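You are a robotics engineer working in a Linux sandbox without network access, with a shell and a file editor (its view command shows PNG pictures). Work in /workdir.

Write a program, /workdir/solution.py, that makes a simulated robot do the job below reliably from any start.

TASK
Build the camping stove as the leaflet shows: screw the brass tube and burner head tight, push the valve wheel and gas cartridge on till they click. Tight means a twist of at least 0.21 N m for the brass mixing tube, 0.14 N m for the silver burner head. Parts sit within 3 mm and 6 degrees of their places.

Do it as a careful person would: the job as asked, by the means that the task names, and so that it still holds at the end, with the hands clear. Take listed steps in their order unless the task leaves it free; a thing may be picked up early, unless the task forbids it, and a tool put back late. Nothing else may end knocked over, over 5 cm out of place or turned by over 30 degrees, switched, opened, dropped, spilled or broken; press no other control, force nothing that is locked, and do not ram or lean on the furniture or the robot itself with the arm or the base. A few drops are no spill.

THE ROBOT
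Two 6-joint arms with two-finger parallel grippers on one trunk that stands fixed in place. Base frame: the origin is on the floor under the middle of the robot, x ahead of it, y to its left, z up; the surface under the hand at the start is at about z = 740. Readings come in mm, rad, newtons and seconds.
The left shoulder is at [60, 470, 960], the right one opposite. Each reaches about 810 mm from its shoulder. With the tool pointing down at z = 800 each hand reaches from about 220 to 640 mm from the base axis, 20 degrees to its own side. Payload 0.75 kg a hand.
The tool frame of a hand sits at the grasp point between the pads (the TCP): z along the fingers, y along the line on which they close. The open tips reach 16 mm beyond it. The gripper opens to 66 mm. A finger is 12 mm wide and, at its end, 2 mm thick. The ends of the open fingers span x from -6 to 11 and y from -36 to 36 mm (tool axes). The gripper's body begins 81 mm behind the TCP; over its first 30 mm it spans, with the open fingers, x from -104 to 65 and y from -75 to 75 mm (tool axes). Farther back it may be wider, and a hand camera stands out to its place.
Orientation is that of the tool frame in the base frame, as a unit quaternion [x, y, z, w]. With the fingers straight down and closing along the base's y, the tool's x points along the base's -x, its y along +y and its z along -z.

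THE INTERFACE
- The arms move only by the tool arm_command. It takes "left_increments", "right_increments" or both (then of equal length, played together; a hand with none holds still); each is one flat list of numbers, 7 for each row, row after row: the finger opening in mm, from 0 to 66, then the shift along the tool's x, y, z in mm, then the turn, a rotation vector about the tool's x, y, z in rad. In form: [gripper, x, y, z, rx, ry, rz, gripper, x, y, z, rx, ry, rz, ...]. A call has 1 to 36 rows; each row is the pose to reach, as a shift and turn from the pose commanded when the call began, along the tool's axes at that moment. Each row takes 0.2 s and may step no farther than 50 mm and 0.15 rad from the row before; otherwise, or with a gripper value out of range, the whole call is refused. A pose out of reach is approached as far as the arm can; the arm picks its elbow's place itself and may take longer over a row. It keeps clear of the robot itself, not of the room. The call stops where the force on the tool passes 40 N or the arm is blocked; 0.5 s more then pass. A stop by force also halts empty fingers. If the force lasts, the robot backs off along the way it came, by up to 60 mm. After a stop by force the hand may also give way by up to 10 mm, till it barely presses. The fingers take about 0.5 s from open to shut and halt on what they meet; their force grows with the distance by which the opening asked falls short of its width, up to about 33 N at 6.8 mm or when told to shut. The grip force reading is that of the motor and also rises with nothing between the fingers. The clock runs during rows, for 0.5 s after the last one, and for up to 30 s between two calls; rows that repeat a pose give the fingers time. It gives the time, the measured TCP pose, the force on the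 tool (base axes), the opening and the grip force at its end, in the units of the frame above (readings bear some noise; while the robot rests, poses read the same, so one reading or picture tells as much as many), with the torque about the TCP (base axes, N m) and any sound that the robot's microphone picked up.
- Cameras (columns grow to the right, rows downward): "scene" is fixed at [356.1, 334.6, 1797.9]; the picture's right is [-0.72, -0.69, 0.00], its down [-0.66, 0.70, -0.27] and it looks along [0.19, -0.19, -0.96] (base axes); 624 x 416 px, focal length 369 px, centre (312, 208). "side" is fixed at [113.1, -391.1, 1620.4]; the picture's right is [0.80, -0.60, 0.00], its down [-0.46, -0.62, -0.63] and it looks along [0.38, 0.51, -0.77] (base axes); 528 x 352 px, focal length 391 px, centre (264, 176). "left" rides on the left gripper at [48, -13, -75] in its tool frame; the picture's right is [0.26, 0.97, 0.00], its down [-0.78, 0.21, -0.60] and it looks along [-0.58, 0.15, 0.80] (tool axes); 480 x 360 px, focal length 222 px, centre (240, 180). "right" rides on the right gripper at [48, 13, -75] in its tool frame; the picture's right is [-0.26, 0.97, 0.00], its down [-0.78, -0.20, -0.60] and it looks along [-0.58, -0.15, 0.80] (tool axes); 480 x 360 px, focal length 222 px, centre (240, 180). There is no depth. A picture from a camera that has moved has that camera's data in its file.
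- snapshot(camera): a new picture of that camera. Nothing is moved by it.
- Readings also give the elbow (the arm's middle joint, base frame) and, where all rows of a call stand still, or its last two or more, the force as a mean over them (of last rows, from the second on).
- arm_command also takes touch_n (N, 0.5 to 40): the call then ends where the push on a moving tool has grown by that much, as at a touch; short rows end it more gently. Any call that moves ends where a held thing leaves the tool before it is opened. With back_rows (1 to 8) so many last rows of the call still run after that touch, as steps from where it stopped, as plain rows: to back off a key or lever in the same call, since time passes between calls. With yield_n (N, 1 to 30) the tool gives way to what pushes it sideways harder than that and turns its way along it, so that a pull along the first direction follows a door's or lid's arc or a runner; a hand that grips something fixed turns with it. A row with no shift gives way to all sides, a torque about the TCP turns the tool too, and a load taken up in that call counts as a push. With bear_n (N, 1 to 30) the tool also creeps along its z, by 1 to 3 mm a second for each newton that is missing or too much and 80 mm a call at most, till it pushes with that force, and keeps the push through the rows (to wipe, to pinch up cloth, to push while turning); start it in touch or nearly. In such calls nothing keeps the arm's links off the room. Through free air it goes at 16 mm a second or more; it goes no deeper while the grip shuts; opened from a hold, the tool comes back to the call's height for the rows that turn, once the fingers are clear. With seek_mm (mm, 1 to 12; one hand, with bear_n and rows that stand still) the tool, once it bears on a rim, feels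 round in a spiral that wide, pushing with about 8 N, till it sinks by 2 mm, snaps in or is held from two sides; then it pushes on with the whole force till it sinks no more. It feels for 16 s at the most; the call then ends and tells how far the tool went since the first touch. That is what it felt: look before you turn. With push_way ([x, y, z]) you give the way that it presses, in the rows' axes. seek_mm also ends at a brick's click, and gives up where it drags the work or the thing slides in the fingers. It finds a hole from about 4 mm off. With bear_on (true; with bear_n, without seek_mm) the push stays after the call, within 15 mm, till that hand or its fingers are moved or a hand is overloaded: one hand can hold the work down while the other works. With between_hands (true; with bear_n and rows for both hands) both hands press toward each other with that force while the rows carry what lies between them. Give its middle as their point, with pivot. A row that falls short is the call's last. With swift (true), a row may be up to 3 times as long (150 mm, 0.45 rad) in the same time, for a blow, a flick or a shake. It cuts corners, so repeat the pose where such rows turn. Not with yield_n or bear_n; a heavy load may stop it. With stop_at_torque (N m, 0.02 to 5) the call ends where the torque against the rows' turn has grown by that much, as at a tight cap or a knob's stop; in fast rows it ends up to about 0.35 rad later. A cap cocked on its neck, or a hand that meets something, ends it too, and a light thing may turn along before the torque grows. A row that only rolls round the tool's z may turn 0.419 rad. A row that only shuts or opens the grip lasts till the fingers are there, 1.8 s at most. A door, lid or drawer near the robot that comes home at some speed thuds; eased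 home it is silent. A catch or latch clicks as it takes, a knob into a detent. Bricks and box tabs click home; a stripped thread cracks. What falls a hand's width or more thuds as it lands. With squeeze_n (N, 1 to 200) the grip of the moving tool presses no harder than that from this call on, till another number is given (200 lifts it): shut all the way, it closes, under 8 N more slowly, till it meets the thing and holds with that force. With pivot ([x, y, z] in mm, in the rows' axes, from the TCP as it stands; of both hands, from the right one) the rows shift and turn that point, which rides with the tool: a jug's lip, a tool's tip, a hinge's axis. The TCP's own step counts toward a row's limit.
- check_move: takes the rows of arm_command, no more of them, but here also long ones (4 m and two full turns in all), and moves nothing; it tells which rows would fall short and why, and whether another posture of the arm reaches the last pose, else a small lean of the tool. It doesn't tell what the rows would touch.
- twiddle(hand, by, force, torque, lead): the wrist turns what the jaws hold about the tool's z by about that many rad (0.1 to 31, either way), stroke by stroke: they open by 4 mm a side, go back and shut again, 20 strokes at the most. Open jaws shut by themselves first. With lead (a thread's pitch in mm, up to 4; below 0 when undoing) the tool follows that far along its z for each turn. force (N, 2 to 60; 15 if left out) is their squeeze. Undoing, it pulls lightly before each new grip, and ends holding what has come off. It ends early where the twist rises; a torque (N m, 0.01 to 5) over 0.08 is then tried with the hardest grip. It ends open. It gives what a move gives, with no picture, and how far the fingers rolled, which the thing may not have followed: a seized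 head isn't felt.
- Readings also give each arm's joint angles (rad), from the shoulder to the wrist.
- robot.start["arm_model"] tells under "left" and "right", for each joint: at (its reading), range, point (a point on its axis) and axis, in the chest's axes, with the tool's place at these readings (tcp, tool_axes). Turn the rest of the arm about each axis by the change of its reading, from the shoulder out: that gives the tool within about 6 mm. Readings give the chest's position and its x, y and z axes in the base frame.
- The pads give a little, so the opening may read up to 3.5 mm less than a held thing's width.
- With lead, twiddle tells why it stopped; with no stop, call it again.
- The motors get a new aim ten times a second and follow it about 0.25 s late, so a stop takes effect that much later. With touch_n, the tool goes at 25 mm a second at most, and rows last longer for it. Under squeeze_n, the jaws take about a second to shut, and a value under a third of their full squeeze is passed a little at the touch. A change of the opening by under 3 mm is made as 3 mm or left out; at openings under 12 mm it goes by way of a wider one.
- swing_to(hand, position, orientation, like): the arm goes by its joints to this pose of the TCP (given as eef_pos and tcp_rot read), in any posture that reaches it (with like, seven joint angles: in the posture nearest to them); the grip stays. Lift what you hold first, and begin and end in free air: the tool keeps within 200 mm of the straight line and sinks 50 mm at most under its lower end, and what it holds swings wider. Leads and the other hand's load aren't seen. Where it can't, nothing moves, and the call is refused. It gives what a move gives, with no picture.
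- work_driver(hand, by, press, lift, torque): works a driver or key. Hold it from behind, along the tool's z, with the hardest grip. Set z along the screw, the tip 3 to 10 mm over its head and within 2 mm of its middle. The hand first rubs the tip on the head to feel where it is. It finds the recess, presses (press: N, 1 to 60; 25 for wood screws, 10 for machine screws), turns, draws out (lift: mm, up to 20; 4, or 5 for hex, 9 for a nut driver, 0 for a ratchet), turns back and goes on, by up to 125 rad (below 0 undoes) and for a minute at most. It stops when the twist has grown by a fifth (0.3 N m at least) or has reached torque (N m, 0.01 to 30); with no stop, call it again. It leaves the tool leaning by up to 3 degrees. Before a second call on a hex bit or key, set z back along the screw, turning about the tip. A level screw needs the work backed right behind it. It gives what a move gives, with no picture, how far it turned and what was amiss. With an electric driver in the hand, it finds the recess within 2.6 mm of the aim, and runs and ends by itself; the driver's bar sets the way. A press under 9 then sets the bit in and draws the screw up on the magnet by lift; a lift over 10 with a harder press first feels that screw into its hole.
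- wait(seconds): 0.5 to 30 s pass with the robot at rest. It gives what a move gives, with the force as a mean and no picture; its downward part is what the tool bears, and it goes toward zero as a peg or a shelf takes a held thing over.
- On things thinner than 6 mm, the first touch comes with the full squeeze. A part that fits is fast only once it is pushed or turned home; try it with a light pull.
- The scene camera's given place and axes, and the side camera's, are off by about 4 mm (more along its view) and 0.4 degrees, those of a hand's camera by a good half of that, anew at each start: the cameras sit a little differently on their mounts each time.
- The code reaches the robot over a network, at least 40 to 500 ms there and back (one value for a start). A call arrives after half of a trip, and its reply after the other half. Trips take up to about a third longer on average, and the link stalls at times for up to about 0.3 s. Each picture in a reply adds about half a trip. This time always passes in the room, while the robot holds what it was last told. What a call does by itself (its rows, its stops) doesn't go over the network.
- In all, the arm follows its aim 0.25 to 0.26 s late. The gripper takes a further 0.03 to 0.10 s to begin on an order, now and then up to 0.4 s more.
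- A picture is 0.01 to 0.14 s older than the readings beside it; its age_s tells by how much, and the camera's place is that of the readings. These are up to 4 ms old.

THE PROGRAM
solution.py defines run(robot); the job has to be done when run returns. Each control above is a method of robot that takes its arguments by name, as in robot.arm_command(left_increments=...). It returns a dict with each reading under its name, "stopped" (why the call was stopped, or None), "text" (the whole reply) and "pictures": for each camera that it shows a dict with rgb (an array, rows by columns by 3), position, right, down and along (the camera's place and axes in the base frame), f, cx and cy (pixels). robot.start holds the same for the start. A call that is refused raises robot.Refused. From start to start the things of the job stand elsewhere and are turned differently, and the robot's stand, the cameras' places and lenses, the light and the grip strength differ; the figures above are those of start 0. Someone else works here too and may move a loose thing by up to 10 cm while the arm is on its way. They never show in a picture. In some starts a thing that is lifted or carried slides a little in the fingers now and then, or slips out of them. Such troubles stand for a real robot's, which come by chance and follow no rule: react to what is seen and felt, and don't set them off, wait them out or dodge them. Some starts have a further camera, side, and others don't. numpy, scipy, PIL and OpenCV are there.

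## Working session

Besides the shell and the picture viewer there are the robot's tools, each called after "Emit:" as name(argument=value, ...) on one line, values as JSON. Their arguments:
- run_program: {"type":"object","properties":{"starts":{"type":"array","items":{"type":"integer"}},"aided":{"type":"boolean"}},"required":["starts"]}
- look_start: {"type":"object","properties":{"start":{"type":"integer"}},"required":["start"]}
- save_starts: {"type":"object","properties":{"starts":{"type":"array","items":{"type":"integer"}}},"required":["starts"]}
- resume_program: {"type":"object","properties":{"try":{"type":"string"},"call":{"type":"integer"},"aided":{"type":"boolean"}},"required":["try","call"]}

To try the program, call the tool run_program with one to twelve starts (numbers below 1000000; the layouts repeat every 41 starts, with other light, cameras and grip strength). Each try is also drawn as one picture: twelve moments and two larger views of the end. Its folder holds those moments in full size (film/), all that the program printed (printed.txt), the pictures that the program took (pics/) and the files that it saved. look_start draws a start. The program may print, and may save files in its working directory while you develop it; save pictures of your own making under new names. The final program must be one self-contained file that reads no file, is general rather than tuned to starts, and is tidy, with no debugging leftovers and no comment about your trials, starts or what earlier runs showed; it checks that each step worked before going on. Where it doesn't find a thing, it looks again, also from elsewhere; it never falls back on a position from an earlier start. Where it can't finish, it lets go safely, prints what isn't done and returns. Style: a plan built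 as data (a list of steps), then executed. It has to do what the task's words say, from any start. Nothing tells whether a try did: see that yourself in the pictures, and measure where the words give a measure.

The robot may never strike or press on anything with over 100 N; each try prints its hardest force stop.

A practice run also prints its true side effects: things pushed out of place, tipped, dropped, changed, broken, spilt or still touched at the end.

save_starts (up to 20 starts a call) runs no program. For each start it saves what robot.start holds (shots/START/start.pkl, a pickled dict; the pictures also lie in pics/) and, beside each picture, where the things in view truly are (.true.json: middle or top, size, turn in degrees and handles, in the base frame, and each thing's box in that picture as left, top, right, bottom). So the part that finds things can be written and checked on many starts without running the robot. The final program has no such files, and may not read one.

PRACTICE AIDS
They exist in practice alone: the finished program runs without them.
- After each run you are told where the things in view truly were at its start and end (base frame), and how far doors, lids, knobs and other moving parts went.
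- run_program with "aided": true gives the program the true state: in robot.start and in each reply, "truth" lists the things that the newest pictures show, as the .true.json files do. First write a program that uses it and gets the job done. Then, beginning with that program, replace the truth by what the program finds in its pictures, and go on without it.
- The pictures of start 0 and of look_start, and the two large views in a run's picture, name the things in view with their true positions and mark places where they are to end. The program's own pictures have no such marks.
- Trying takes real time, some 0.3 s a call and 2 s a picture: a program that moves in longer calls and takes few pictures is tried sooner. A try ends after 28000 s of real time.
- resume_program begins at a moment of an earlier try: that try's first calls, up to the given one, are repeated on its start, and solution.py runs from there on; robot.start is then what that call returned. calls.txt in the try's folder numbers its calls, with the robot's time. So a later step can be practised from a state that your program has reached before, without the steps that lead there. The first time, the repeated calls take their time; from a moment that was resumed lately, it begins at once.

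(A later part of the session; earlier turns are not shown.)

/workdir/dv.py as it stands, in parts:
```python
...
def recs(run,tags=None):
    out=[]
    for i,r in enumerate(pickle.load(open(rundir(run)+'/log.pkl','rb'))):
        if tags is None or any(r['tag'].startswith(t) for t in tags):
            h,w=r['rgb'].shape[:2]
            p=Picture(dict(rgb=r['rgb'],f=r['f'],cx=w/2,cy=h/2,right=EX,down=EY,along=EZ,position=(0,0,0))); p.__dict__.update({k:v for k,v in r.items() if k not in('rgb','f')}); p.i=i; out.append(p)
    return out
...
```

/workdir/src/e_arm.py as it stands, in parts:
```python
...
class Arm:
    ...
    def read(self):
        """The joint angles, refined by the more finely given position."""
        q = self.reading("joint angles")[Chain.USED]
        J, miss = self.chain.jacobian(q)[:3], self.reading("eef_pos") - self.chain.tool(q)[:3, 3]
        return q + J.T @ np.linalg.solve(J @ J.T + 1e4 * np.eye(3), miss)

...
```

```bash
cd /workdir && cat src/g_grasp.py src/h_skill.py src/x_dev.py src/e6.py src/e7.py
```

```text
# ---------------------------------------------------------------- choosing hands and grasps
DOWN = pose(R=np.diag([-1.0, 1.0, -1.0]))


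def pinch(tip, tilt, heading=0.0):
    """The tool's pose with the middle of the finger ends at tip, leaning about its closing line."""
    return pose(tip) @ turn(EZ, heading) @ turn(EY, tilt) @ DOWN @ shift(-3, 0, -16)


class Sort:
    """How a sort of part is held: grasps as (tool pose in the part, cost), and its symmetries."""

    def __init__(self, width, opening, room, grasps, turns):
        self.width, self.opening, self.room = width, opening, room
        self.grasps = sorted(grasps, key=lambda grasp: grasp[1])
        self.turns = [turn(EZ, 2 * np.pi * k / turns) for k in range(turns)]


def round_grasps(middle, least, headings=(0.0,)):
    """Grasps across an upright round part: the pads at height middle, the ends above least."""
    grasps = []
    for tilt in np.arange(-50, 51, 10) * DEG:
        height = max(middle - 8 * np.cos(tilt), least + 6 * abs(np.sin(tilt)))
        for heading in headings:
            tip = rot(EZ * heading) @ [-5 * np.sin(tilt), 0, height]
            grasps.append((pinch(tip, tilt, heading), 6 * tilt ** 2))
    return grasps


def plate_grasps(points, tilts):
    """Grasps of a plate by its faces, with the pads at these (x, z, cost)."""
    return [(pinch((x - 6 * np.sin(tilt), 0, z - 6 * np.cos(tilt)), tilt), cost + 1.5 * tilt ** 2)
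            for x, z, cost in points for tilt in np.array(tilts) * DEG]


def cartridge_grasps():
    """Grasps across the cartridge; the tool lies at right angles to it or leans along it."""
    return [(shift(z=z) @ turn(EY, np.pi / 2 + tilt) @ shift(z=-beyond) @ pinch((0, 0, 0), 0),
             ((z - 85) / 25) ** 2 + 2 * tilt ** 2 + (14 - beyond) / 4)
            for z in (85, 65, 45) for tilt in np.arange(-45, 46, 15) * DEG for beyond in (14, 8)]


SORTS = {
    DISH: Sort(54.1, 66, 3, round_grasps(9, 5.6, (0.0, np.pi)), 3),
    TUBE: Sort(19.6, 40, 4, round_grasps(15, 5), 24),
    HEAD: Sort(42.2, 60, 1.5, round_grasps(6, 2.4), 24),
    WHEEL: Sort(25, 42, 2.5, round_grasps(11, 3.5), 24),
    POT_ARM: Sort(3, 16, 6, [(turn(EZ, flip) @ G, cost) for flip in (0, np.pi) for G, cost in
                          plate_grasps([(0, 48, 0), (0, 61, 0.5)], range(-80, 81, 10))], 1),
    PETAL: Sort(2, 14, 6, plate_grasps([(0, 38, 0), (0, 48, 0.5), (14, 40, 1), (-14, 40, 1)], range(-90, 91, 10)), 2),
    CARTRIDGE: Sort(65, 66, 4, cartridge_grasps(), 36),
}


class Reach:
    """A hand's way to a part in the pose T, which it holds with the tool at grasp."""

    def __init__(self, arm, T, grasp, cost, q):
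        self.arm, self.T, self.grasp, self.cost, self.q = arm, T, grasp, cost, q


class Planner:
    """Finds the hand, grasp and posture in which a part can be taken and set down."""

    def __init__(self, bench):
        self.bench = bench

    def strain(self, arm, q):
        """The cost of a posture: it grows toward the ends of the arm's reach and of its joints."""
        stretch = arm.chain.stretch(arm.chain.tool(q))
        room = np.minimum(q - arm.chain.low, arm.chain.high - q)[[1, 3, 4, 5]].min()
        return (max(0, stretch - 575) / 15) ** 2 + (max(0, 0.5 - room) / 0.3) ** 2 \
            + (max(0, 0.5 - abs(q[4])) / 0.3) ** 2 + 0.03 * q[5] ** 2 + 0.2 * q[3] ** 2

    def reach(self, arm, thing, poses, grasp, out, ignore=()):
        """The easiest way to hold a part in one of these poses, or None.

        out is the shift (board axes) that takes the part clear; the open hand leaves backward.
        """
        sort, bench = SORTS[thing.shape], self.bench
        ignore = (thing, bench.other(arm), *ignore)
        ways = [(T, arm.solve(T @ grasp)) for T in poses]
        ways = sorted((Reach(arm, T, grasp, self.strain(arm, q), q) for T, q in ways if q is not None),
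                      key=lambda way: way.cost)
        best = None
        for way in ways:
            if best and way.cost >= best.cost:
                break
            tool = way.T @ grasp
            stops = [(tool, sort.opening), (pose(out) @ tool, sort.width), (pose(out / 2) @ tool, sort.width)]
            stops += [(tool @ shift(z=-back), sort.opening) for back in (15, 30, 45)]
            room = most = sort.room
            for T, opening in stops:
                q = arm.solve(T, way.q)
                inside = q is not None and np.abs(q - way.q).max() < 0.7
                room = bench.clearance(arm, q, opening, ignore=ignore, limit=room) if inside else 0
                if room < 1:
                    break
            else:
                way.cost += 4 * (1 - room / most) ** 2
                best = way if not best or way.cost < best.cost else best
        return best

    def options(self, thing, T, out, arms=None, ignore=()):
        """For each hand and grasp the easiest way to hold a part that has the pose T."""
        sort = SORTS[thing.shape]
        poses = [T @ S for S in sort.turns]
        ways = {(arm, k): self.reach(arm, thing, poses, grasp, out, ignore)
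                for arm in arms or self.bench.arms for k, (grasp, _) in enumerate(sort.grasps)}
        return {key: way for key, way in ways.items() if way}


# ---------------------------------------------------------------- skills
LYING = spread(1.0, 1.0, 0.2, 0.2, 0.2, 1.0)
FIRM = spread(0.1, 0.1, 0.1, 0.1, 0.1, 0.1)


class Worker:
    """Takes parts, carries them and sets them down."""

    def __init__(self, bench):
        self.bench, self.robot, self.things = bench, bench.robot, bench.things
        self.planner = Planner(bench)

    def park(self, arm):
        """Takes a hand up and out to its own side."""
        side = 1 if arm is self.bench.left else -1
        goal = arm.chain.solve(shift(370, side * 400, 1040) @ DOWN)
        if np.abs(goal - arm.q).max() > 0.1:
            self.bench.travel(arm, goal)

    def calibrate(self, arm):
        """Looks at the stove and the racks from several sides, to learn how the readings err."""
        bench = self.bench
        self.park(bench.other(arm))
        toward = inv(arm.board)[:3, :3] @ (arm.board[:3, 3] - arm.chain.shoulder)
        bearing = np.arctan2(toward[1], toward[0])
        seen = 0
        for heading, distance in ((0, 340), (1.0, 300), (-1.0, 290), (0, 230), (1.9, 260), (-1.9, 260), (-0.5, 200)):
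            point = (0, 50 if arm is bench.left else -30, 20)
            views = (bench.viewpoint(arm, point, bearing + heading * share, tilt, distance + more)
                     for more in (0, 60) for share in (1, 0.7, 0.4) for tilt in np.arange(0.1, 1.2, 0.2))
            q = next((q for q in views if q is not None), None)
            if q is not None:
                bench.travel(arm, q)
                seen += bench.look(arm).located
        if seen < 3:
            raise Trouble(f"the {arm.side} hand doesn't recognise the stove")

    def hover(self, arm, T, near=None):
        q = arm.solve(T, near)
        if q is None:
            raise Trouble(f"the {arm.side} hand can't reach that far")
        self.bench.travel(arm, q)

    def pick(self, thing, way, out):
        """Takes a part in the planned way and draws it out by that shift."""
        arm, bench, sort = way.arm, self.bench, SORTS[thing.shape]
        thing.rest, thing.landmark = thing.rest @ inv(thing.T) @ way.T, False
        arm.opening = sort.opening
        self.hover(arm, thing.T @ way.grasp @ shift(z=-45), way.q)
        for back in (22, 0):
            if not bench.measure(arm, bench.look(arm), thing, LYING):
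                raise Trouble(f"the {thing.name} isn't where it was")
            arm.glide(thing.T @ way.grasp @ shift(z=-back), pace=0.5)
            arm.settle(thing.T @ way.grasp @ shift(z=-back), slack=(0.9, 0.9, 0.7))
        width = arm.grip(0)
        NOTE("pick", thing.name, "gap", width, "off", gap(thing.T @ way.grasp, arm.tool()))
        if not sort.width - 4.5 < width < sort.width + 2:
            raise Trouble(f"the fingers shut to {width:.0f} mm on the {thing.name}")
        self.take(arm, thing)
        arm.glide(pose(out) @ arm.tool(), pace=0.4, free=False)

    def take(self, arm, thing):
        """Notes that the hand holds a part, which the fingers have centred and set straight."""
        rest = inv(arm.tool()) @ thing.T
        rest = pose(R=rot(np.cross(rest[:3, 1] * np.sign(rest[1, 1]), EY))) @ rest
        rest[1, 3] = 0
        thing.bearer, thing.rest, arm.held = arm, rest, thing
        thing.cov = carried(spread(0.8, 0.3, 0.8, 0.3, 1.2, 0.3), rest)

    def let_go(self, arm, bearer, cov, T=None):
        """Opens the hand and backs it away."""
        thing = arm.held
        thing.lay(bearer, cov, T)
        arm.held = None
        arm.grip(SORTS[thing.shape].opening)
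        arm.glide(arm.tool() @ shift(z=-45), pace=0.5, free=False)


import pickle, time
LOG=[]; VERB=[1]
np.set_printoptions(precision=2,suppress=True,linewidth=170)
def TRACE(tag,arm,fit):
    if VERB[0]: print(f'  {arm.side[0]} {tag} n{fit.count} sup{fit.support:.2f} z{fit.surprise:.1f}',np.r_[fit.x[:3],fit.x[3:]/DEG] if tag!='look' else (lambda g:np.r_[g[:3],g[3:]/DEG])(gap(inv(fit.start),inv(fit.T))))
    p=fit.picture
    if not hasattr(p,'rec'):
        p.rec=dict(rgb=p.rgb,f=p.f,side=arm.side,fits=[],tag=TAG[0],q=arm.q,gap=float(arm.reading('finger_gap')),t=arm.reply['time_s'],truth=arm.reply.get('truth')); LOG.append(p.rec)
    B=BENCH[0]
    p.rec.update(cam=arm.camera(),tool=arm.tool(),otool=B.other(arm).tool(),ogap=float(B.other(arm).reading('finger_gap')),things={n:t.T for n,t in B.things.items()},error=arm.error)
    p.rec['fits'].append((tag,fit.T,fit.linear(*fit.visible())[0].astype(np.float32) if fit.count>0 else np.zeros((0,2)),fit.support))
TAG=['']; BENCH=[None]
def truthof(r):
    T={}
    for t in r['truth']: T.setdefault(t['name'].split()[-1],[]).append(t)
    return T
def aided(robot):
    B=Bench(robot); BENCH[0]=B
    T=truthof(robot.start); c=T['board'][0]['centre']; board=shift(c[0],c[1]+60,755); B.true=board
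    for a in B.arms: a.board=board@shift(3,-2,1)
    for n,s in(('dish',DISH),('tube',TUBE),('head',HEAD),('wheel',WHEEL)):
        t=T[n][0]; B.add(n,s,inv(board)@shift(*t['centre'][:2],755)@turn(EZ,(t['yaw']+180)*DEG),spread(3,3,.3,.2,.2,3 if n=='dish' else .01))
    return B
def tell(B,*names):
    T=truthof(B.robot.snapshot(camera='scene'))
    for n in names:
        for t in T.get(n,[]): print('   truth',n,np.array(t['centre'])-B.true[:3,3],'yaw',t['yaw'],'tilt',t['tilt'],np.array(t['foot_top_z'])-755)
def save(): pickle.dump(LOG,open('log.pkl','wb'))
def view(B,arm,tag,point,heading,tilt,dist,things=(),row=100):
    q=B.viewpoint(arm,point,heading,tilt,dist,row)
    if q is None: print('no view',tag,heading,tilt); return
    try: B.travel(arm,q)
    except Trouble as e: print(tag,e); return
    TAG[0]=tag; p=B.look(arm)
    for t in things: B.measure(arm,p,B.things[t],spread(1,1,.1,.1,.1,.01 if t!='dish' else 1))
    return p
def run(robot):
    try: main(robot)
    finally: save()
def NOTE(*a): print(f'[{max(x.reply["time_s"] for x in BENCH[0].arms):.0f}]',*[np.round(x,2) if isinstance(x,float) else x for x in a])
def odd(arm): return [l for l in arm.reply['text'].split('\n') if not l.startswith(('left_','right_','chest','time')) and 'joints allow' not in l]
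MOVES=[]
_follow=Arm.follow
def _logged(s,path,*a,**k):
    q0,a0,lag=s.q,s.aim,s.lag.copy(); r=_follow(s,path,*a,**k)
    MOVES.append(dict(side=s.side,q0=q0,a0=a0,goal=path[-1],aim=s.aim,q=s.q,way=s.way.copy(),lag=lag,free=k.get('free',True),t=s.reply['time_s'],F=s.reading('wrist_force'),M=s.reading('moment'),J=s.chain.jacobian(s.q),tq=s.chain.torques(s.q),tag=TAG[0]))
    return r
Arm.follow=_logged
def save(): pickle.dump(LOG,open('log.pkl','wb')); pickle.dump(MOVES,open('moves.pkl','wb'))
def main(robot):
    B=aided(robot); L,R=B.arms; W=Worker(B); P=W.planner; T=B.things; VERB[0]=0
    W.calibrate(L); W.calibrate(R); VERB[0]=1
    body=T['body']
    def direct(t,S,out,arms=(R,)):
        a=P.options(t,t.T,np.array([0,0,22.]),arms); b=P.options(t,S,out,arms); so=SORTS[t.shape]
        k=min((k for k in a if k in b),key=lambda k:a[k].cost+b[k].cost+so.grasps[k[1]][1]); return a[k],b[k]
    def state(tag,arm,t,S):
        g=gap(S,t.T); NOTE(tag,g[:3],g[3:]/DEG,'F',arm.reading('wrist_force'),'M',arm.reading('moment'),'gap',arm.reading('finger_gap'),odd(arm))
    def show(arm,t):
        tl=arm.tool(); o=B.other(arm); 
        W.hover(arm,pose(put(inv(B.true),[380,0,900]))@pose(R=tl[:3,:3]))
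        for h,tilt in((-1.6,1.5),(-1.2,1.3)): view(B,o,'under',t.T[:3,3],h,tilt,150,[t.name],row=70)
        W.park(o)
    def lower(t,S,depth,steps):
        a,b=direct(t,S,np.array([0,0,depth+20.])); arm=a.arm; TAG[0]=t.name
        W.pick(t,a,np.array([0,0,22.])); tell(B,t.name)
        if t.name!='dish': show(arm,t)
        TAG[0]=t.name; S=b.T
        W.hover(arm,S@shift(z=depth+20)@inv(t.rest),b.q)
        for h in (depth+20,depth+2.5):
            arm.glide(S@shift(z=h)@inv(t.rest),pace=.5); arm.settle(S@shift(z=h),t.rest)
            p=B.look(arm); B.measure(arm,p,t); state('hover',arm,t,S)
        arm.settle(S@shift(z=h),t.rest); state('settled',arm,t,S)
        for h in steps:
            arm.glide(S@shift(z=h)@inv(t.rest),pace=.2,free=False); state(f'to {h}',arm,t,S)
        tell(B,t.name,'body'); return arm,S
    t=T['dish']; arm,S=lower(t,shift(z=38.44)@turn(EZ,np.pi/2),10.8,(8,4,0,-3,-6,0))
    W.let_go(arm,body,LYING,S); B.measure(arm,B.look(arm),t); tell(B,'dish','body'); state('dish',arm,t,S)
    for name,S,depth in(('tube',shift(z=50.44),12.3),('head',shift(z=76.4),9)):
        t=T[name]; arm,S=lower(t,S,depth,(depth-2,depth-5,depth-8,depth-12,depth-5))
        W.let_go(arm,body,LYING); tell(B,name); B.measure(arm,B.look(arm),t,spread(1,1,2,1,1,.01))
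        G=pinch((0,0,6 if name=='tube' else 2.5),0); w=P.reach(arm,t,[pose(t.T[:3,3])@s for s in SORTS[t.shape].turns],G,np.array([0,0,1.]))
        W.hover(arm,w.T@G@shift(z=-40),w.q); arm.glide(w.T@G,pace=.5); arm.settle(w.T@G)
        for k in range(3):
            arm.note(robot.twiddle(hand=arm.side,by=6.28 if k<2 else 31,lead=1.5,force=15,**({'torque':.3} if k==2 else {}))); arm.aim=arm.q
            NOTE('twiddle',odd(arm),gap(w.T@G,arm.tool()),arm.reading('moment'),arm.reading('finger_gap')); tell(B,name,'body')
            q=arm.q; arm.opening=SORTS[t.shape].opening; arm.send([arm.aim]*3); print('  resync',(arm.q-q)*1e3)
        arm.glide(arm.tool()@shift(z=-45)); B.measure(arm,B.look(arm),t,spread(1,1,4,1,1,.01)); state(name,arm,t,S)
    t=T['wheel']; arm,S=lower(t,shift(0,-94.1,53),9.5,(7,4,0,-4,-8,-12,-16,-22,-28,0))
    W.let_go(arm,body,LYING); tell(B,'wheel','body'); B.look(arm)
def main(robot):
    B=aided(robot); L,R=B.arms; W=Worker(B); P=W.planner; T=B.things; VERB[0]=0
    rng=np.random.default_rng(0)
    for arm in (R,L):
        W.park(B.other(arm)); s=1 if arm is L else -1
        for r,tilt in((560,.15),(450,0),(660,.6)):
            G=inv(arm.board)@pose(np.array([60,s*470,0])+rot(EZ*-s*.9)@[r,0,0]+[0,0,900])@turn(EZ,-s*.9)@turn(EY,-tilt)@DOWN
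            W.hover(arm,G); TAG[0]=f'{r}'
            for k in range(8):
                G=shift(z=(-12,-12,-3,27)[k%4])@G; arm.glide(G,pace=.5); arm.settle(G,shift(z=30))
```

```bash
cd /workdir && cat dv.py mock.py t4.py; ls; ls runs; ls runs/011_start25 runs/011_start25/pics | head -80
```

```text
"""offline helpers, second generation"""
import json, pickle, glob, sys, time
for f in sorted(glob.glob('/workdir/src/[a-i]_*.py')): exec(open(f).read())
_s=open('/workdir/dev.py').read(); exec(_s[_s.index('def loadpic'):_s.index('def fitpix')])
_s=open('/workdir/ba.py').read(); exec(_s[_s.index('MOUNT='):])
np.set_printoptions(precision=2,suppress=True,linewidth=170)
def TRACE(*a): pass
def rundir(run): return sorted(glob.glob(f'/workdir/runs/{run}*'))[-1]
def recs(run,tags=None):
    out=[]
    for i,r in enumerate(pickle.load(open(rundir(run)+'/log.pkl','rb'))):
        if tags is None or any(r['tag'].startswith(t) for t in tags):
            h,w=r['rgb'].shape[:2]
            p=Picture(dict(rgb=r['rgb'],f=r['f'],cx=w/2,cy=h/2,right=EX,down=EY,along=EZ,position=(0,0,0))); p.__dict__.update({k:v for k,v in r.items() if k not in('rgb','f')}); p.i=i; out.append(p)
    return out
def hands(p): return [(finger_shape(round(p.gap)),inv(p.cam)@p.tool,2.5)]
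def label(im,t): cv2.putText(im,t,(3,12),0,.45,(255,0,255),1); return im
def showfits(ps,cols=4,s=400,crop='auto',out='/workdir/v/a.png',skip=('look',),gamma=.7):
    ims=[]
    for p in ps:
        sets=[(f[2],COL[i%5]) for i,f in enumerate(p.fits) if f[0] not in skip and len(f[2])]
        ims.append(label(draw(p,sets,s,crop if sets else None,gamma=gamma),f'{p.i} {p.tag} '+' '.join(f'{f[3]:.2f}' for f in p.fits)))
    tile(ims,cols,out)
"""kinematic stand-in for smoke tests: python mock.py START"""
import json,sys
exec(open('solution.py').read())
class Mock:
    class Refused(Exception): pass
    def __init__(s,n):
        s.start=pickle.load(open(f'shots/{n}/start.pkl','rb')); T=json.load(open(f'shots/{n}/pics/000_scene.true.json'))['things']
        names={t['name'] for t in T}
        s.start['truth']=T+[t for t in json.load(open(f'shots/{n}/pics/000_side.true.json'))['things'] if t['name'] not in names]
        s.C={k:Chain(s.start,k) for k in('left','right')}; s.r=dict(s.start); s.r['text']=''; s.calls=s.pics=0
        s.q={k:np.array(s.start[k+'_joint angles'])[Chain.USED] for k in s.C}; s.g={k:66 for k in s.C}
    def reply(s):
        s.r=dict(s.r); s.calls+=1
        for k,C in s.C.items():
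            s.r[k+'_joint angles']=np.insert(s.q[k],2,0); s.r[k+'_eef_pos']=C.tool(s.q[k])[:3,3]
            g=s.g[k]; B=BENCH[0]; a=B.left if k=='left' else B.right
            for t in B.things.values():
                if t.shape in SORTS and t.shape.distance(put(inv(t.T)@a.tool(s.q[k]),[[3,0,10],[3,0,0]]),5)<2.5: g=max(g,SORTS[t.shape].width-1.5)
            s.r[k+'_finger_gap']=g
        return s.r
    def arm_command(s,**kw):
        for k,C in s.C.items():
            if k+'_increments' in kw:
                rows=np.array(kw[k+'_increments']).reshape(-1,7); T0=P=C.tool(s.q[k]); assert len(rows)<=36
                for r in rows:
                    T=T0@nudge(r[1:]); d=gap(P,T); assert np.linalg.norm(d[:3])<50 and np.linalg.norm(d[3:])<.15,d
                    s.q[k]=C.solve(T,s.q[k]); P=T; s.g[k]=r[0]; s.r['time_s']+=.2
                    assert (s.q[k]>C.low).all() and (s.q[k]<C.high).all(),s.q[k]
        s.r['time_s']+=.5; return s.reply()
    def snapshot(s,camera): s.pics+=1; return s.start
    def wait(s,**k): return s.reply()
    twiddle=wait
def _look(s,arm):
    s.robot.pics+=1; p=type('P',(),{})(); p.located=True; return p
Bench.look=_look; Bench.measure=lambda s,*a,**k:True; Arm.BANDS=Arm.BANDS*1e-3
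def save(): pass
def tell(*a): pass
if __name__=='__main__':
  for n in sys.argv[1:]:
    m=Mock(int(n)); t0=time.time(); run(m); print('start',n,'calls',m.calls,'pics',m.pics,'robot s',round(m.r['time_s']),'cpu',round(time.time()-t0))
exec(open('dv.py').read())
_s=open('src/x_dev.py').read(); exec(_s[_s.index('def truthof'):_s.index('def tell')]); BENCH=[None]
class Rob:
    def __init__(s,n):
        s.start=pickle.load(open(f'shots/{n}/start.pkl','rb')); T=json.load(open(f'shots/{n}/pics/000_scene.true.json'))['things']
        names={t['name'] for t in T}
        s.start['truth']=T+[t for t in json.load(open(f'shots/{n}/pics/000_side.true.json'))['things'] if t['name'] not in names]
if __name__=='__main__':
  for n in map(int,sys.argv[1:]):
    B=aided(Rob(n)); P=Planner(B); T=B.things
    for a in B.arms: a.board=B.true
    print('start',n,B.true[:2,3]); t0=time.time()
    D=shift(z=38.44)@turn(EZ,np.pi/2)
    steps=[('dish',D,30),('tube',shift(z=50.44),20),('head',shift(z=76.4),18),('wheel',shift(0,-94.1,53),18)]
    steps+=[(f'pot arm {k+1}',D@ARM_MOUTHS[j]@shift(z=-11),20) for k,j in enumerate((2,0,1))]
    steps+=[(f'petal {k+1}',D@PETAL_MOUTHS[j]@shift(z=-10.8),20) for k,j in enumerate((3,4,5,2,0,1))]
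    steps+=[('cartridge',shift(0,-121+9-184.6,33.3)@turn(EX,-np.pi/2),-20)]
    out=[]
    for name,S,h in steps:
        t=T[name]; so=SORTS[t.shape]
        a=P.options(t,t.T,np.array([0,0,22.])); b=P.options(t,S,S[:3,2]*h)
        both=sorted(((a[k].cost+b[k].cost+so.grasps[k[1]][1],k) for k in a if k in b),key=lambda x:x[0])
        def d(k): G=so.grasps[k[1]][0]; return f'{k[0].side[0]}{np.degrees(np.arccos(np.clip(-G[2,2],-1,1))):.0f}'
        best=lambda o:(lambda k:f'{d(k)}:{o[k].cost+so.grasps[k[1]][1]:.1f}')(min(o,key=lambda k:o[k].cost+so.grasps[k[1]][1])) if o else 'NONE'
        az=np.degrees(np.arctan2(S[1,3],S[0,3]))%360
        out.append(f"{name[:3]}{f'{az:.0f}' if name[0]=='p' else ''} "+(f'{d(both[0][1])}:{both[0][0]:.1f}' if both else '--')+(f'[{best(a)}>{best(b)}]' if not both or both[0][0]>5 else ''))
        t.rest=S
    print('  ',' | '.join(out),f'{time.time()-t0:.0f}s')
ba.py
ba_body.py
ba_dish.py
ba_finger.py
ba_plate.py
dev.py
dv.py
mk.sh
mock.py
mont.py
old
ortho.py
pics
runs
shots
solution.py
src
start0
summ.py
t.py
t2.py
t3.py
t4.py
t5.py
t6.py
v
003_start15
004_start15
005_start18
005_start37
006_start15
007_start15
008_start15
009_start25
010_start25
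011_start25
012_start25
runs/011_start25:
calls.txt
film
film.png
log.pkl
pics
printed.txt
solution.py

runs/011_start25/pics:
000_left.json
000_left.png
000_right.json
000_right.png
000_scene.json
000_scene.png
000_side.json
000_side.png
005_left.json
005_left.png
008_left.json
008_left.png
012_left.json
012_left.png
015_left.json
015_left.png
019_left.json
019_left.png
023_left.json
023_left.png
026_left.json
026_left.png
033_right.json
033_right.png
036_right.json
036_right.png
040_right.json
040_right.png
043_right.json
043_right.png
045_right.json
045_right.png
049_right.json
049_right.png
052_right.json
052_right.png
056_right.json
056_right.png
061_right.json
061_right.png
074_scene.json
074_scene.png
085_right.json
085_right.png
095_right.json
095_right.png
110_scene.json
110_scene.png
113_right.json
113_right.png
114_scene.json
114_scene.png
117_right.json
117_right.png
126_right.json
126_right.png
131_scene.json
131_scene.png
138_left.json
138_left.png
142_left.json
142_left.png
157_right.json
157_right.png
167_right.json
167_right.png
181_scene.json
181_scene.png
184_scene.json
184_scene.png
```

View /workdir/start0/pics/000_scene.png

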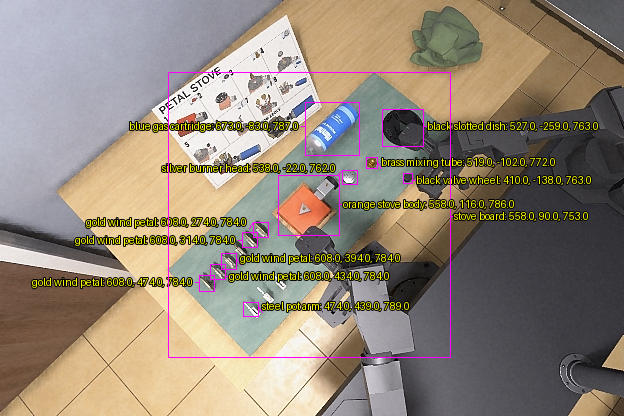

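```bash
cd /workdir && cat runs/011_start25/printed.txt | cut -c1-400 | tail -70; cat > t7.py <<'E'
exec(open('dv.py').read())
ps=recs('011',['under'])
print(len(ps))
ims=[cv2.resize(p.rgb,None,fx=2,fy=2,interpolation=cv2.INTER_CUBIC) for p in ps]
cv2.imwrite('v/a.png',np.hstack(ims)[...,::-1])
E
python t7.py; ls v pics; cat mont.py; sed -n 1,60p dev.py
```

```text
  r look n63 sup0.88 z0.6 [ 0.12 -0.02  0.15  0.01 -0.02  0.03]
  r dish n674 sup0.52 z2.9 [-0.05 -0.01 -0.02  0.04  0.19 -0.06]
[147] hover [-2.72 -1.22 17.07] [-0.2   0.08 -0.27] F [-1.4 -0.9  1.6] M [ 0.18  0.   -0.04] gap 53.0 []
[154] settled [-0.54 -0.07 13.6 ] [ 0.1  -0.47 -0.07] F [2.  1.7 1.8] M [ 0.    0.15 -0.03] gap 53.0 []
[156] to 8 [ 0.06  0.66 10.53] [-0.02  0.19  0.04] F [12.9 18.4 -5.2] M [-0.17  0.3  -0.04] gap 53.0 []
[158] to 4 [-2.11  0.21  8.07] [-0.13  0.57  0.07] F [-11.8 -17.    3.2] M [0.22 0.01 0.01] gap 53.0 []
[159] to 0 [-1.74  0.34  7.04] [-0.03  0.53  0.03] F [ 1.9  1.1 12.2] M [-0.15  0.38  0.23] gap 53.0 []
[161] to -3 [ 0.22  0.74 -0.16] [ 0.06  0.39 -0.23] F [7.2 9.5 8.4] M [-0.66  0.14 -0.1 ] gap 53.0 []
[163] to -6 [-0.46 -0.   -0.05] [-0.06  0.49  0.02] F [-7.  -8.5  6.7] M [-0.49 -0.01 -0.14] gap 53.0 []
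[164] to 0 [-0.32 -0.02  0.15] [-0.03  0.43  0.02] F [-11.4 -15.5   0.8] M [ 0.17 -0.27  0.02] gap 53.0 []
   truth dish [ 0.  0. 46.] yaw -90.0 tilt 0 [38. 54.]
   truth body [  0. -34.  31.] yaw -90.0 tilt 0 [ 0. 63.]
  r look n279 sup0.79 z1.6 [ 0.19 -0.03  0.25 -0.07  0.1  -0.02]
  r dish n965 sup0.76 z1.8 [-0.3  -0.15 -0.34 -0.01 -0.11  0.24]
   truth dish [ 0.  0. 46.] yaw -90.0 tilt 0 [38. 54.]
   truth body [  0. -34.  31.] yaw -90.0 tilt 0 [ 0. 63.]
[168] dish [-0.3  -0.15 -0.34] [-0.01 -0.11  0.24] F [10.2 13.4 -5.7] M [ 0.27 -0.13  0.01] gap 66.0 []
  r look n6 sup0.00 z0.0 [0. 0. 0. 0. 0. 0.]
  r tube n218 sup0.76 z0.9 [ 2.24 -0.26 -0.02  0.11  0.07 -0.  ]
  r look n0 sup0.00 z0.0 [0. 0. 0. 0. 0. 0.]
  r tube n218 sup0.75 z0.4 [ 0.03  0.    0.09  0.06 -0.1  -0.  ]
[191] pick tube gap 18.9 off [-2.8   0.42 -1.67 -0.   -0.   -0.01]
   truth tube [  37. -257.   42.] yaw 86.0 tilt 0 [25. 60.]
  l look n4 sup0.00 z0.0 [0. 0. 0. 0. 0. 0.]
  l tube n104 sup0.72 z4.9 [ 1.65 -0.66  3.71 -0.24  0.17  0.  ]
  l look n140 sup0.52 z3.9 [-0.14 -0.37 -7.11  1.41  0.29 -1.1 ]
  l tube n91 sup0.09 z1.6 [-1.75 -0.18  0.05  0.    0.05  0.  ]
  r look n162 sup0.82 z0.7 [ 0.1   0.09 -0.16 -0.02  0.06 -0.03]
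  r tube n149 sup0.45 z1.9 [-0.05  0.59 -0.11  0.12 -0.3  -0.  ]
[245] hover [ 0.4  -0.56 33.05] [-0.03  0.15  0.03] F [15.2 16.9 -4.1] M [ 0.1  -0.04 -0.04] gap 18.9 []
  r look n155 sup0.84 z0.8 [ 0.05 -0.06 -0.24  0.02 -0.01  0.03]
  r tube n149 sup0.47 z1.7 [ 0.03  0.64 -0.12  0.15 -0.32 -0.  ]
[255] hover [ 0.77  0.35 15.5 ] [-0.06 -0.93  0.15] F [10.3 14.1 -4.1] M [ 0.07 -0.22  0.03] gap 18.9 []
[263] settled [ 0.97  0.09 16.69] [-0.19 -1.64  0.21] F [-6.1 -8.3 -0.1] M [ 0.16 -0.25  0.03] gap 18.9 []
[265] to 10.3 [ 0.45 -0.11 13.38] [ 0.03 -0.18  0.14] F [-11.2 -15.4   1.9] M [ 0.23 -0.16 -0.03] gap 18.9 []
[266] to 7.300000000000001 [ 0.84 -0.63 12.59] [ 0.02 -0.37  0.07] F [ 5.2  6.3 10.6] M [-0.36  0.26  0.01] gap 18.9 []
[268] to 4.300000000000001 [ 1.18 -0.78 12.21] [-0.   -0.49  0.06] F [ 0.8 -0.3 12.2] M [-0.33  0.29  0.02] gap 18.9 []
[270] to 0.3000000000000007 [ 0.37 -0.71  6.8 ] [ 0.02 -0.31  0.04] F [ 3.   3.9 13.4] M [-0.41  0.21  0.04] gap 18.9 []
[271] to 7.300000000000001 [ 0.11 -0.54  6.87] [ 0.03  0.13 -0.05] F [-2.9 -4.5  1. ] M [0.15 0.17 0.01] gap 18.9 []
   truth tube [-1.  0. 72.] yaw 119.0 tilt 0 [54. 89.]
   truth body [ -1. -33.  31.] yaw -90.0 tilt 0 [ 0. 63.]
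   truth tube [-1.  0. 72.] yaw 119.0 tilt 0 [54. 89.]
  r look n351 sup0.81 z1.2 [-0.33  0.06 -0.16 -0.06  0.02 -0.01]
  r tube n219 sup0.76 z1.8 [ 0.24  0.7  -3.04 -0.58 -0.56 -0.  ]
[324] twiddle ['fingers rolled: 6.144', 'strokes: 5', 'stopped: the arm has no room for the strokes'] [ 1.09  1.62  0.28  0.02  0.01 -0.48] [ 0.05 -0.27  0.  ] 19.2
   truth tube [ 0.  0. 71.] yaw 119.0 tilt 0 [53. 88.]
   truth body [  0. -33.  31.] yaw -90.0 tilt 0 [ 0. 63.]
  resync [-2.12  0.29 -1.54  0.61  2.36  2.  ]
[327] twiddle ['fingers rolled: 0.0', 'strokes: 0', 'stopped: the grip shut on nothing'] [ 0.79  2.54 -0.91  0.02  0.01 -0.48] [-0.24  0.3  -0.03] 19.2
   truth tube [ 0. -1. 71.] yaw 119.0 tilt 1 [53. 89.]
   truth body [  0. -34.  32.] yaw -90.0 tilt 1 [-1. 64.]
  resync [-0.15  0.01  0.69  0.94 -3.21  3.  ]
[364] twiddle ['fingers rolled: 0.035', 'strokes: 3', 'stopped: the arm has no room for the strokes'] [ 1.82  0.94 -3.36  0.03  0.02 -0.47] [ 0.   -0.24  0.03] 18.6
   truth tube [ 0.  0. 71.] yaw 103.0 tilt 0 [53. 88.]
   truth body [ -1. -33.  32.] yaw -90.0 tilt 0 [ 0. 63.]
  resync [-9.75 -0.25 -0.19 -0.25 -0.08  0.  ]
Traceback (most recent call last):
  File "solution.py", line 1158, in run
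    try: main(robot)
         ~~~~^^^^^^^
  File "solution.py", line 1200, in main
    arm.glide(arm.tool()@shift(z=-45)); B.measure(arm,B.look(arm),t,spread(1,1,4,1,1,.01)); state(name,arm,t,S)
    ~~~~~~~~~^^^^^^^^^^^^^^^^^^^^^^^^^
  File "solution.py", line 729, in glide
    raise Trouble(f"the {self.side} hand can't reach that far")
<run_path>.Trouble: the right hand can't reach that far
2
pics:

v:
a.png
b.png
o1.txt
o2.txt
poses.pkl
views.pkl
import sys
from PIL import Image, ImageDraw
def mont(files,out,cols=3,scale=1.0,rot=0,crop=None):
    ims=[]
    for f in files:
        im=Image.open(f).convert('RGB')
        if crop: im=im.crop(crop)
        if rot: im=im.rotate(rot,expand=True)
        im=im.resize((int(im.width*scale),int(im.height*scale)),Image.LANCZOS)
        ImageDraw.Draw(im).text((3,3),f.split('/')[-1],fill=(255,0,255))
        ims.append(im)
    w=max(i.width for i in ims);h=max(i.height for i in ims)
    W=Image.new('RGB',(w*min(cols,len(ims)),h*((len(ims)+cols-1)//cols)))
    for i,im in enumerate(ims): W.paste(im,((i%cols)*w,(i//cols)*h))
    W.save(out)
if __name__=='__main__':
    import argparse
    a=argparse.ArgumentParser();a.add_argument('f',nargs='+');a.add_argument('-o',default='v/a.png');a.add_argument('-c',type=int,default=3);a.add_argument('-s',type=float,default=1);a.add_argument('-r',type=int,default=0);a.add_argument('--crop',type=int,nargs=4)
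    a=a.parse_args();mont(a.f,a.o,a.c,a.s,a.r,a.crop)
"""offline helpers"""
import json, pickle, glob, sys
for f in ('a_geom','b_vis','c_kin'): exec(open(f'/workdir/src/{f}.py').read())
def loadpic(path):
    j=json.load(open(path.replace('.png','.json'))); j['rgb']=cv2.imread(path)[...,::-1].copy()
    for k in('position','right','down','along'): j[k]=np.array(j[k])
    p=Picture(j); p.path=path; p.side='left' if 'left' in path.split('/')[-1] else 'right'; return p
def draw(pic,sets,s=3,crop=None,flip=True,gamma=0.7,grid=False):
    """sets: list of (pixels,colour)"""
    if crop=='auto':
        a=np.vstack([p for p,_ in sets]); lo=np.maximum(a.min(0)-15,0).astype(int); hi=np.minimum(a.max(0)+15,pic.size).astype(int); crop=(*lo,*hi)
    x0,y0,x1,y1=crop or (0,0,*pic.size)
    im=(255*(pic.rgb[y0:y1,x0:x1]/255.)**gamma).astype(np.uint8)
    if s>20: s=s/max(x1-x0,y1-y0)
    im=cv2.resize(im,None,fx=s,fy=s,interpolation=cv2.INTER_CUBIC)
    for px,c in sets:
        for u,v in px: cv2.circle(im,(int(((u-x0+.5)*s-.5)*16),int(((v-y0+.5)*s-.5)*16)),16,c,-1,cv2.LINE_AA,4)
    if flip: im=im[::-1,::-1].copy()
    if grid:
        for u in range((x0//20+1)*20,x1,20):
            X=int((u-x0+.5)*s); X=im.shape[1]-X if flip else X
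            cv2.line(im,(X,0),(X,8),(255,0,255),1); cv2.putText(im,str(u),(X-12,20),0,.4,(255,0,255))
        for v in range((y0//20+1)*20,y1,20):
            Y=int((v-y0+.5)*s); Y=im.shape[0]-Y if flip else Y
            cv2.line(im,(0,Y),(8,Y),(255,0,255),1); cv2.putText(im,str(v),(10,Y+4),0,.4,(255,0,255))
    return im
def tile(ims,cols=3,out='/workdir/v/a.png'):
    h=max(i.shape[0] for i in ims); w=max(i.shape[1] for i in ims)
    W=np.zeros((h*((len(ims)+cols-1)//cols),w*min(cols,len(ims)),3),np.uint8)
    for k,i in enumerate(ims): W[k//cols*h:k//cols*h+i.shape[0],k%cols*w:k%cols*w+i.shape[1]]=i
    cv2.imwrite(out,W[...,::-1])
COL=[(255,0,255),(0,255,0),(255,255,0),(0,255,255),(255,0,0)]
def fitpix(fit):
    return [l[0] for l in fit.linear(fit.visible())]
def readpose(r,side): return pose(r[side+'_eef_pos'],Rotation.from_quat(r[side+'_tcp_rot']).as_matrix())
def logpics(run,tags=None):
    st,L=pickle.load(open(f'/workdir/runs/{run}/log.pkl','rb')); out=[]
    for kind,tag,side,qc,r in L:
        if kind=='pic' and (tags is None or tag in tags):
            p=Picture(r['pictures'][side]); p.tag,p.side,p.r,p.qc,p.st,p.run=tag,side,r,qc,st,run
            if side in('left','right'): p.gap=r[side+'_finger_gap']; p.tool=readpose(r,side)
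            out.append(p)
    return out
def truthof(r):
    T={}
    for t in r['truth']: T.setdefault(t['name'].split()[-1],[]).append(t)
    return T
np.set_printoptions(precision=2,suppress=True,linewidth=170)
```

View /workdir/v/a.png

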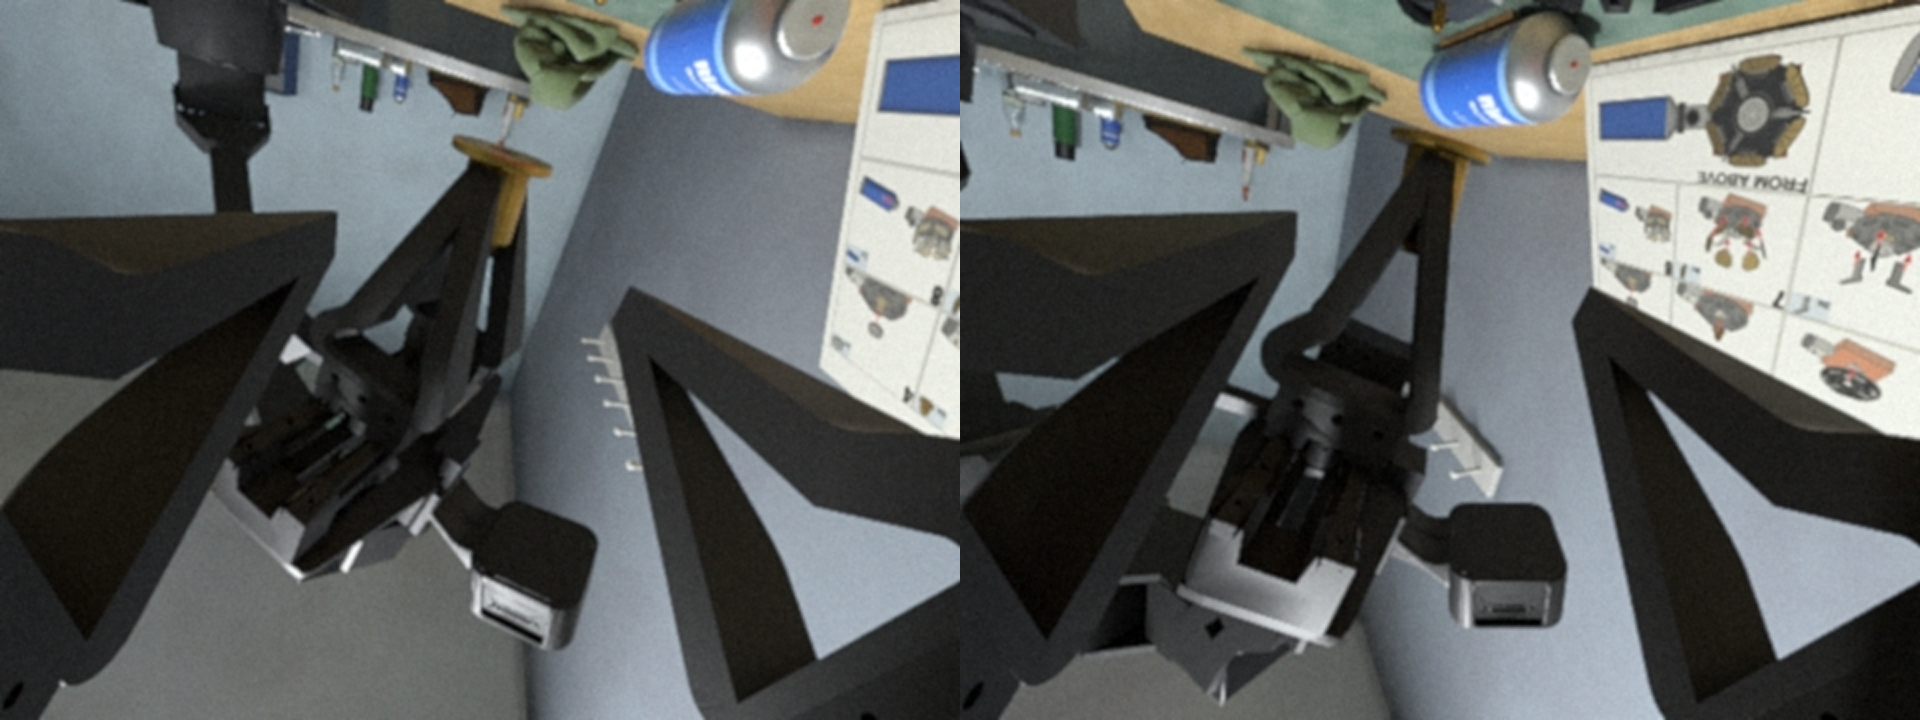

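```bash
cd /workdir && export OMP_NUM_THREADS=1; (python t4.py 0 1 2 3 7 8 9 10 > v/o1.txt 2>&1 &) ; python t4.py 12 15 17 18 20 25 28 39 > v/o2.txt 2>&1; sleep 20; cat v/o1.txt v/o2.txt
```

```text
start 0 [558. 150.]
   dis --[r0:0.1>l10:0.5] | tub l50:7.6[r10:0.7>l10:0.5] | hea --[r30:2.4>l10:0.4] | whe l40:4.6 | pot330 l20:0.5 | pot90 l10:0.3 | pot210 l10:0.4 | pet300 --[l10:0.4>r60:5.6] | pet360 --[l20:0.2>NONE] | pet60 l10:0.5 | pet240 l20:0.8 | pet120 l10:0.1 | pet180 l10:0.1 | car --[NONE>r105:0.9] 11s
start 1 [558. 200.]
   dis --[r0:0.0>l10:0.2] | tub l20:1.1 | hea l50:7.2[r10:0.8>l10:0.2] | whe l40:5.9[r30:3.0>l20:0.9] | pot330 l20:0.3 | pot90 l10:0.2 | pot210 l10:0.2 | pet300 l60:6.9[l10:0.2>l60:4.9] | pet360 --[l10:0.1>NONE] | pet60 l10:0.2 | pet240 l10:0.2 | pet120 l10:0.1 | pet180 l10:0.1 | car --[NONE>r120:1.7] 11s
start 2 [508. 150.]
   dis --[r0:0.0>l10:0.2] | tub l10:0.2 | hea l30:3.9 | whe r40:3.8 | pot330 l10:0.2 | pot90 l0:0.1 | pot210 l0:0.1 | pet300 --[l10:0.1>r50:2.8] | pet360 l50:3.5 | pet60 l10:0.1 | pet240 l10:0.2 | pet120 l0:0.1 | pet180 l0:0.0 | car r120:3.6 14s
start 3 [508. 100.]
   dis r50:6.8[r0:0.0>l10:0.4] | tub --[NONE>l10:0.3] | hea r40:6.0[r10:0.4>l10:0.3] | whe l20:1.6 | pot330 l20:0.4 | pot90 l10:0.2 | pot210 l10:0.3 | pet300 --[l10:0.1>r40:1.3] | pet360 l50:4.5 | pet60 l10:0.1 | pet240 l20:0.9 | pet120 l0:0.1 | pet180 l0:0.0 | car r120:2.3 14s
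start 7 [458.  50.]
   dis r30:2.5 | tub r30:2.1 | hea r30:2.1 | whe r10:0.4 | pot330 l20:0.4 | pot90 l10:0.2 | pot210 l10:0.4 | pet300 --[l10:0.1>r20:0.4] | pet360 l40:2.6 | pet60 l10:0.1 | pet240 l20:1.1 | pet120 l0:0.1 | pet180 l0:0.0 | car r105:0.5 18s
start 8 [508.   0.]
   dis r20:2.0 | tub r20:1.9 | hea r30:2.0 | whe r10:0.4 | pot330 l40:1.6 | pot90 l30:0.8 | pot210 --[l0:0.0>r20:0.3] | pet300 --[l20:1.1>r30:0.5] | pet360 --[l20:0.3>NONE] | pet60 l20:1.0 | pet240 --[l10:0.1>r0:0.1] | pet120 l10:0.1 | pet180 l10:0.2 | car r105:0.9 15s
start 9 [558. 100.]
   dis --[r0:0.0>l20:1.0] | tub --[r20:1.1>l20:1.0] | hea r50:8.8[r0:0.0>l20:0.9] | whe l30:2.8 | pot330 l30:1.0 | pot90 l20:0.6 | pot210 l30:1.6 | pet300 --[l10:0.9>r50:2.6] | pet360 --[l20:0.3>NONE] | pet60 l20:0.9 | pet240 l20:2.0 | pet120 l10:0.1 | pet180 l10:0.1 | car r120:5.7[r120:5.5>r105:0.4] 13s
start 10 [458.   0.]
   dis r20:1.1 | tub r20:1.1 | hea r20:0.9 | whe r0:0.2 | pot330 l30:0.9 | pot90 l20:0.4 | pot210 --[l0:0.0>r10:0.1] | pet300 --[l10:0.3>r20:0.2] | pet360 l50:4.1 | pet60 l10:0.3 | pet240 l30:3.4 | pet120 l0:0.1 | pet180 l10:0.1 | car r90:0.4 17s
start 12 [458. 200.]
   dis l50:7.4[r0:0.0>l0:0.0] | tub l10:0.3 | hea l10:0.3 | whe r40:4.0 | pot330 l0:0.0 | pot90 l0:0.1 | pot210 l0:0.1 | pet300 l20:1.1 | pet360 l20:0.5 | pet60 l0:0.0 | pet240 l0:0.0 | pet120 l0:0.1 | pet180 l0:0.0 | car r120:2.7 15s
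start 15 [408. 150.]
   dis r50:6.8[r0:0.0>l0:0.0] | tub l30:3.7 | hea l0:0.0 | whe r20:1.1 | pot330 l0:0.0 | pot90 l0:0.2 | pot210 l0:0.1 | pet300 l20:1.0 | pet360 l10:0.3 | pet60 l0:0.0 | pet240 l0:0.0 | pet120 l0:0.1 | pet180 l0:0.0 | car r105:0.7 18s
start 17 [458. 150.]
   dis --[r0:0.0>l0:0.0] | tub l40:4.3 | hea l0:0.0 | whe l10:0.3 | pot330 l10:0.1 | pot90 l0:0.1 | pot210 l0:0.1 | pet300 l50:4.7 | pet360 l20:1.0 | pet60 l0:0.0 | pet240 l10:0.1 | pet120 l0:0.1 | pet180 l0:0.0 | car r120:1.6 16s
start 18 [408. 100.]
   dis r30:2.8 | tub l0:0.0 | hea r30:2.3 | whe l10:0.3 | pot330 l10:0.1 | pot90 l0:0.2 | pot210 l0:0.1 | pet300 --[l0:0.0>r20:0.4] | pet360 l20:0.6 | pet60 l0:0.0 | pet240 l10:0.1 | pet120 l0:0.1 | pet180 l0:0.0 | car r105:0.4 20s
start 20 [408.  50.]
   dis r20:1.4 | tub l10:0.4 | hea r20:1.1 | whe r0:0.2 | pot330 l10:0.2 | pot90 l0:0.2 | pot210 l0:0.1 | pet300 --[l0:0.0>r20:0.2] | pet360 l30:1.1 | pet60 l0:0.0 | pet240 l10:0.6 | pet120 l0:0.1 | pet180 l0:0.0 | car r90:0.3 20s
start 25 [408.   0.]
   dis r10:0.6 | tub r10:0.4 | hea r10:0.3 | whe r0:0.0 | pot330 l20:0.5 | pot90 l10:0.2 | pot210 l10:1.7 | pet300 --[l10:0.1>r10:0.1] | pet360 l40:2.0 | pet60 l10:0.1 | pet240 l30:2.4 | pet120 l0:0.1 | pet180 l0:0.0 | car r90:0.3 20s
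start 28 [458. 100.]
   dis r40:4.8 | tub l10:0.2 | hea l0:0.1 | whe r20:1.0 | pot330 l10:0.2 | pot90 l0:0.2 | pot210 l0:0.1 | pet300 --[l0:0.0>r30:0.8] | pet360 l30:1.7 | pet60 l0:0.0 | pet240 l10:0.3 | pet120 l0:0.1 | pet180 l0:0.0 | car r105:0.8 17s
start 39 [558.  50.]
   dis r40:6.1[r0:0.0>l30:2.0] | tub r40:5.4[r0:0.0>l30:1.9] | hea l30:2.3 | whe r30:2.1 | pot330 l40:1.6 | pot90 l30:1.3 | pot210 --[l0:0.0>r40:1.1] | pet300 --[l20:1.3>r40:1.4] | pet360 --[l20:0.5>NONE] | pet60 l20:1.4 | pet240 l30:4.5 | pet120 l10:0.2 | pet180 l10:0.2 | car r120:3.8 13s
```

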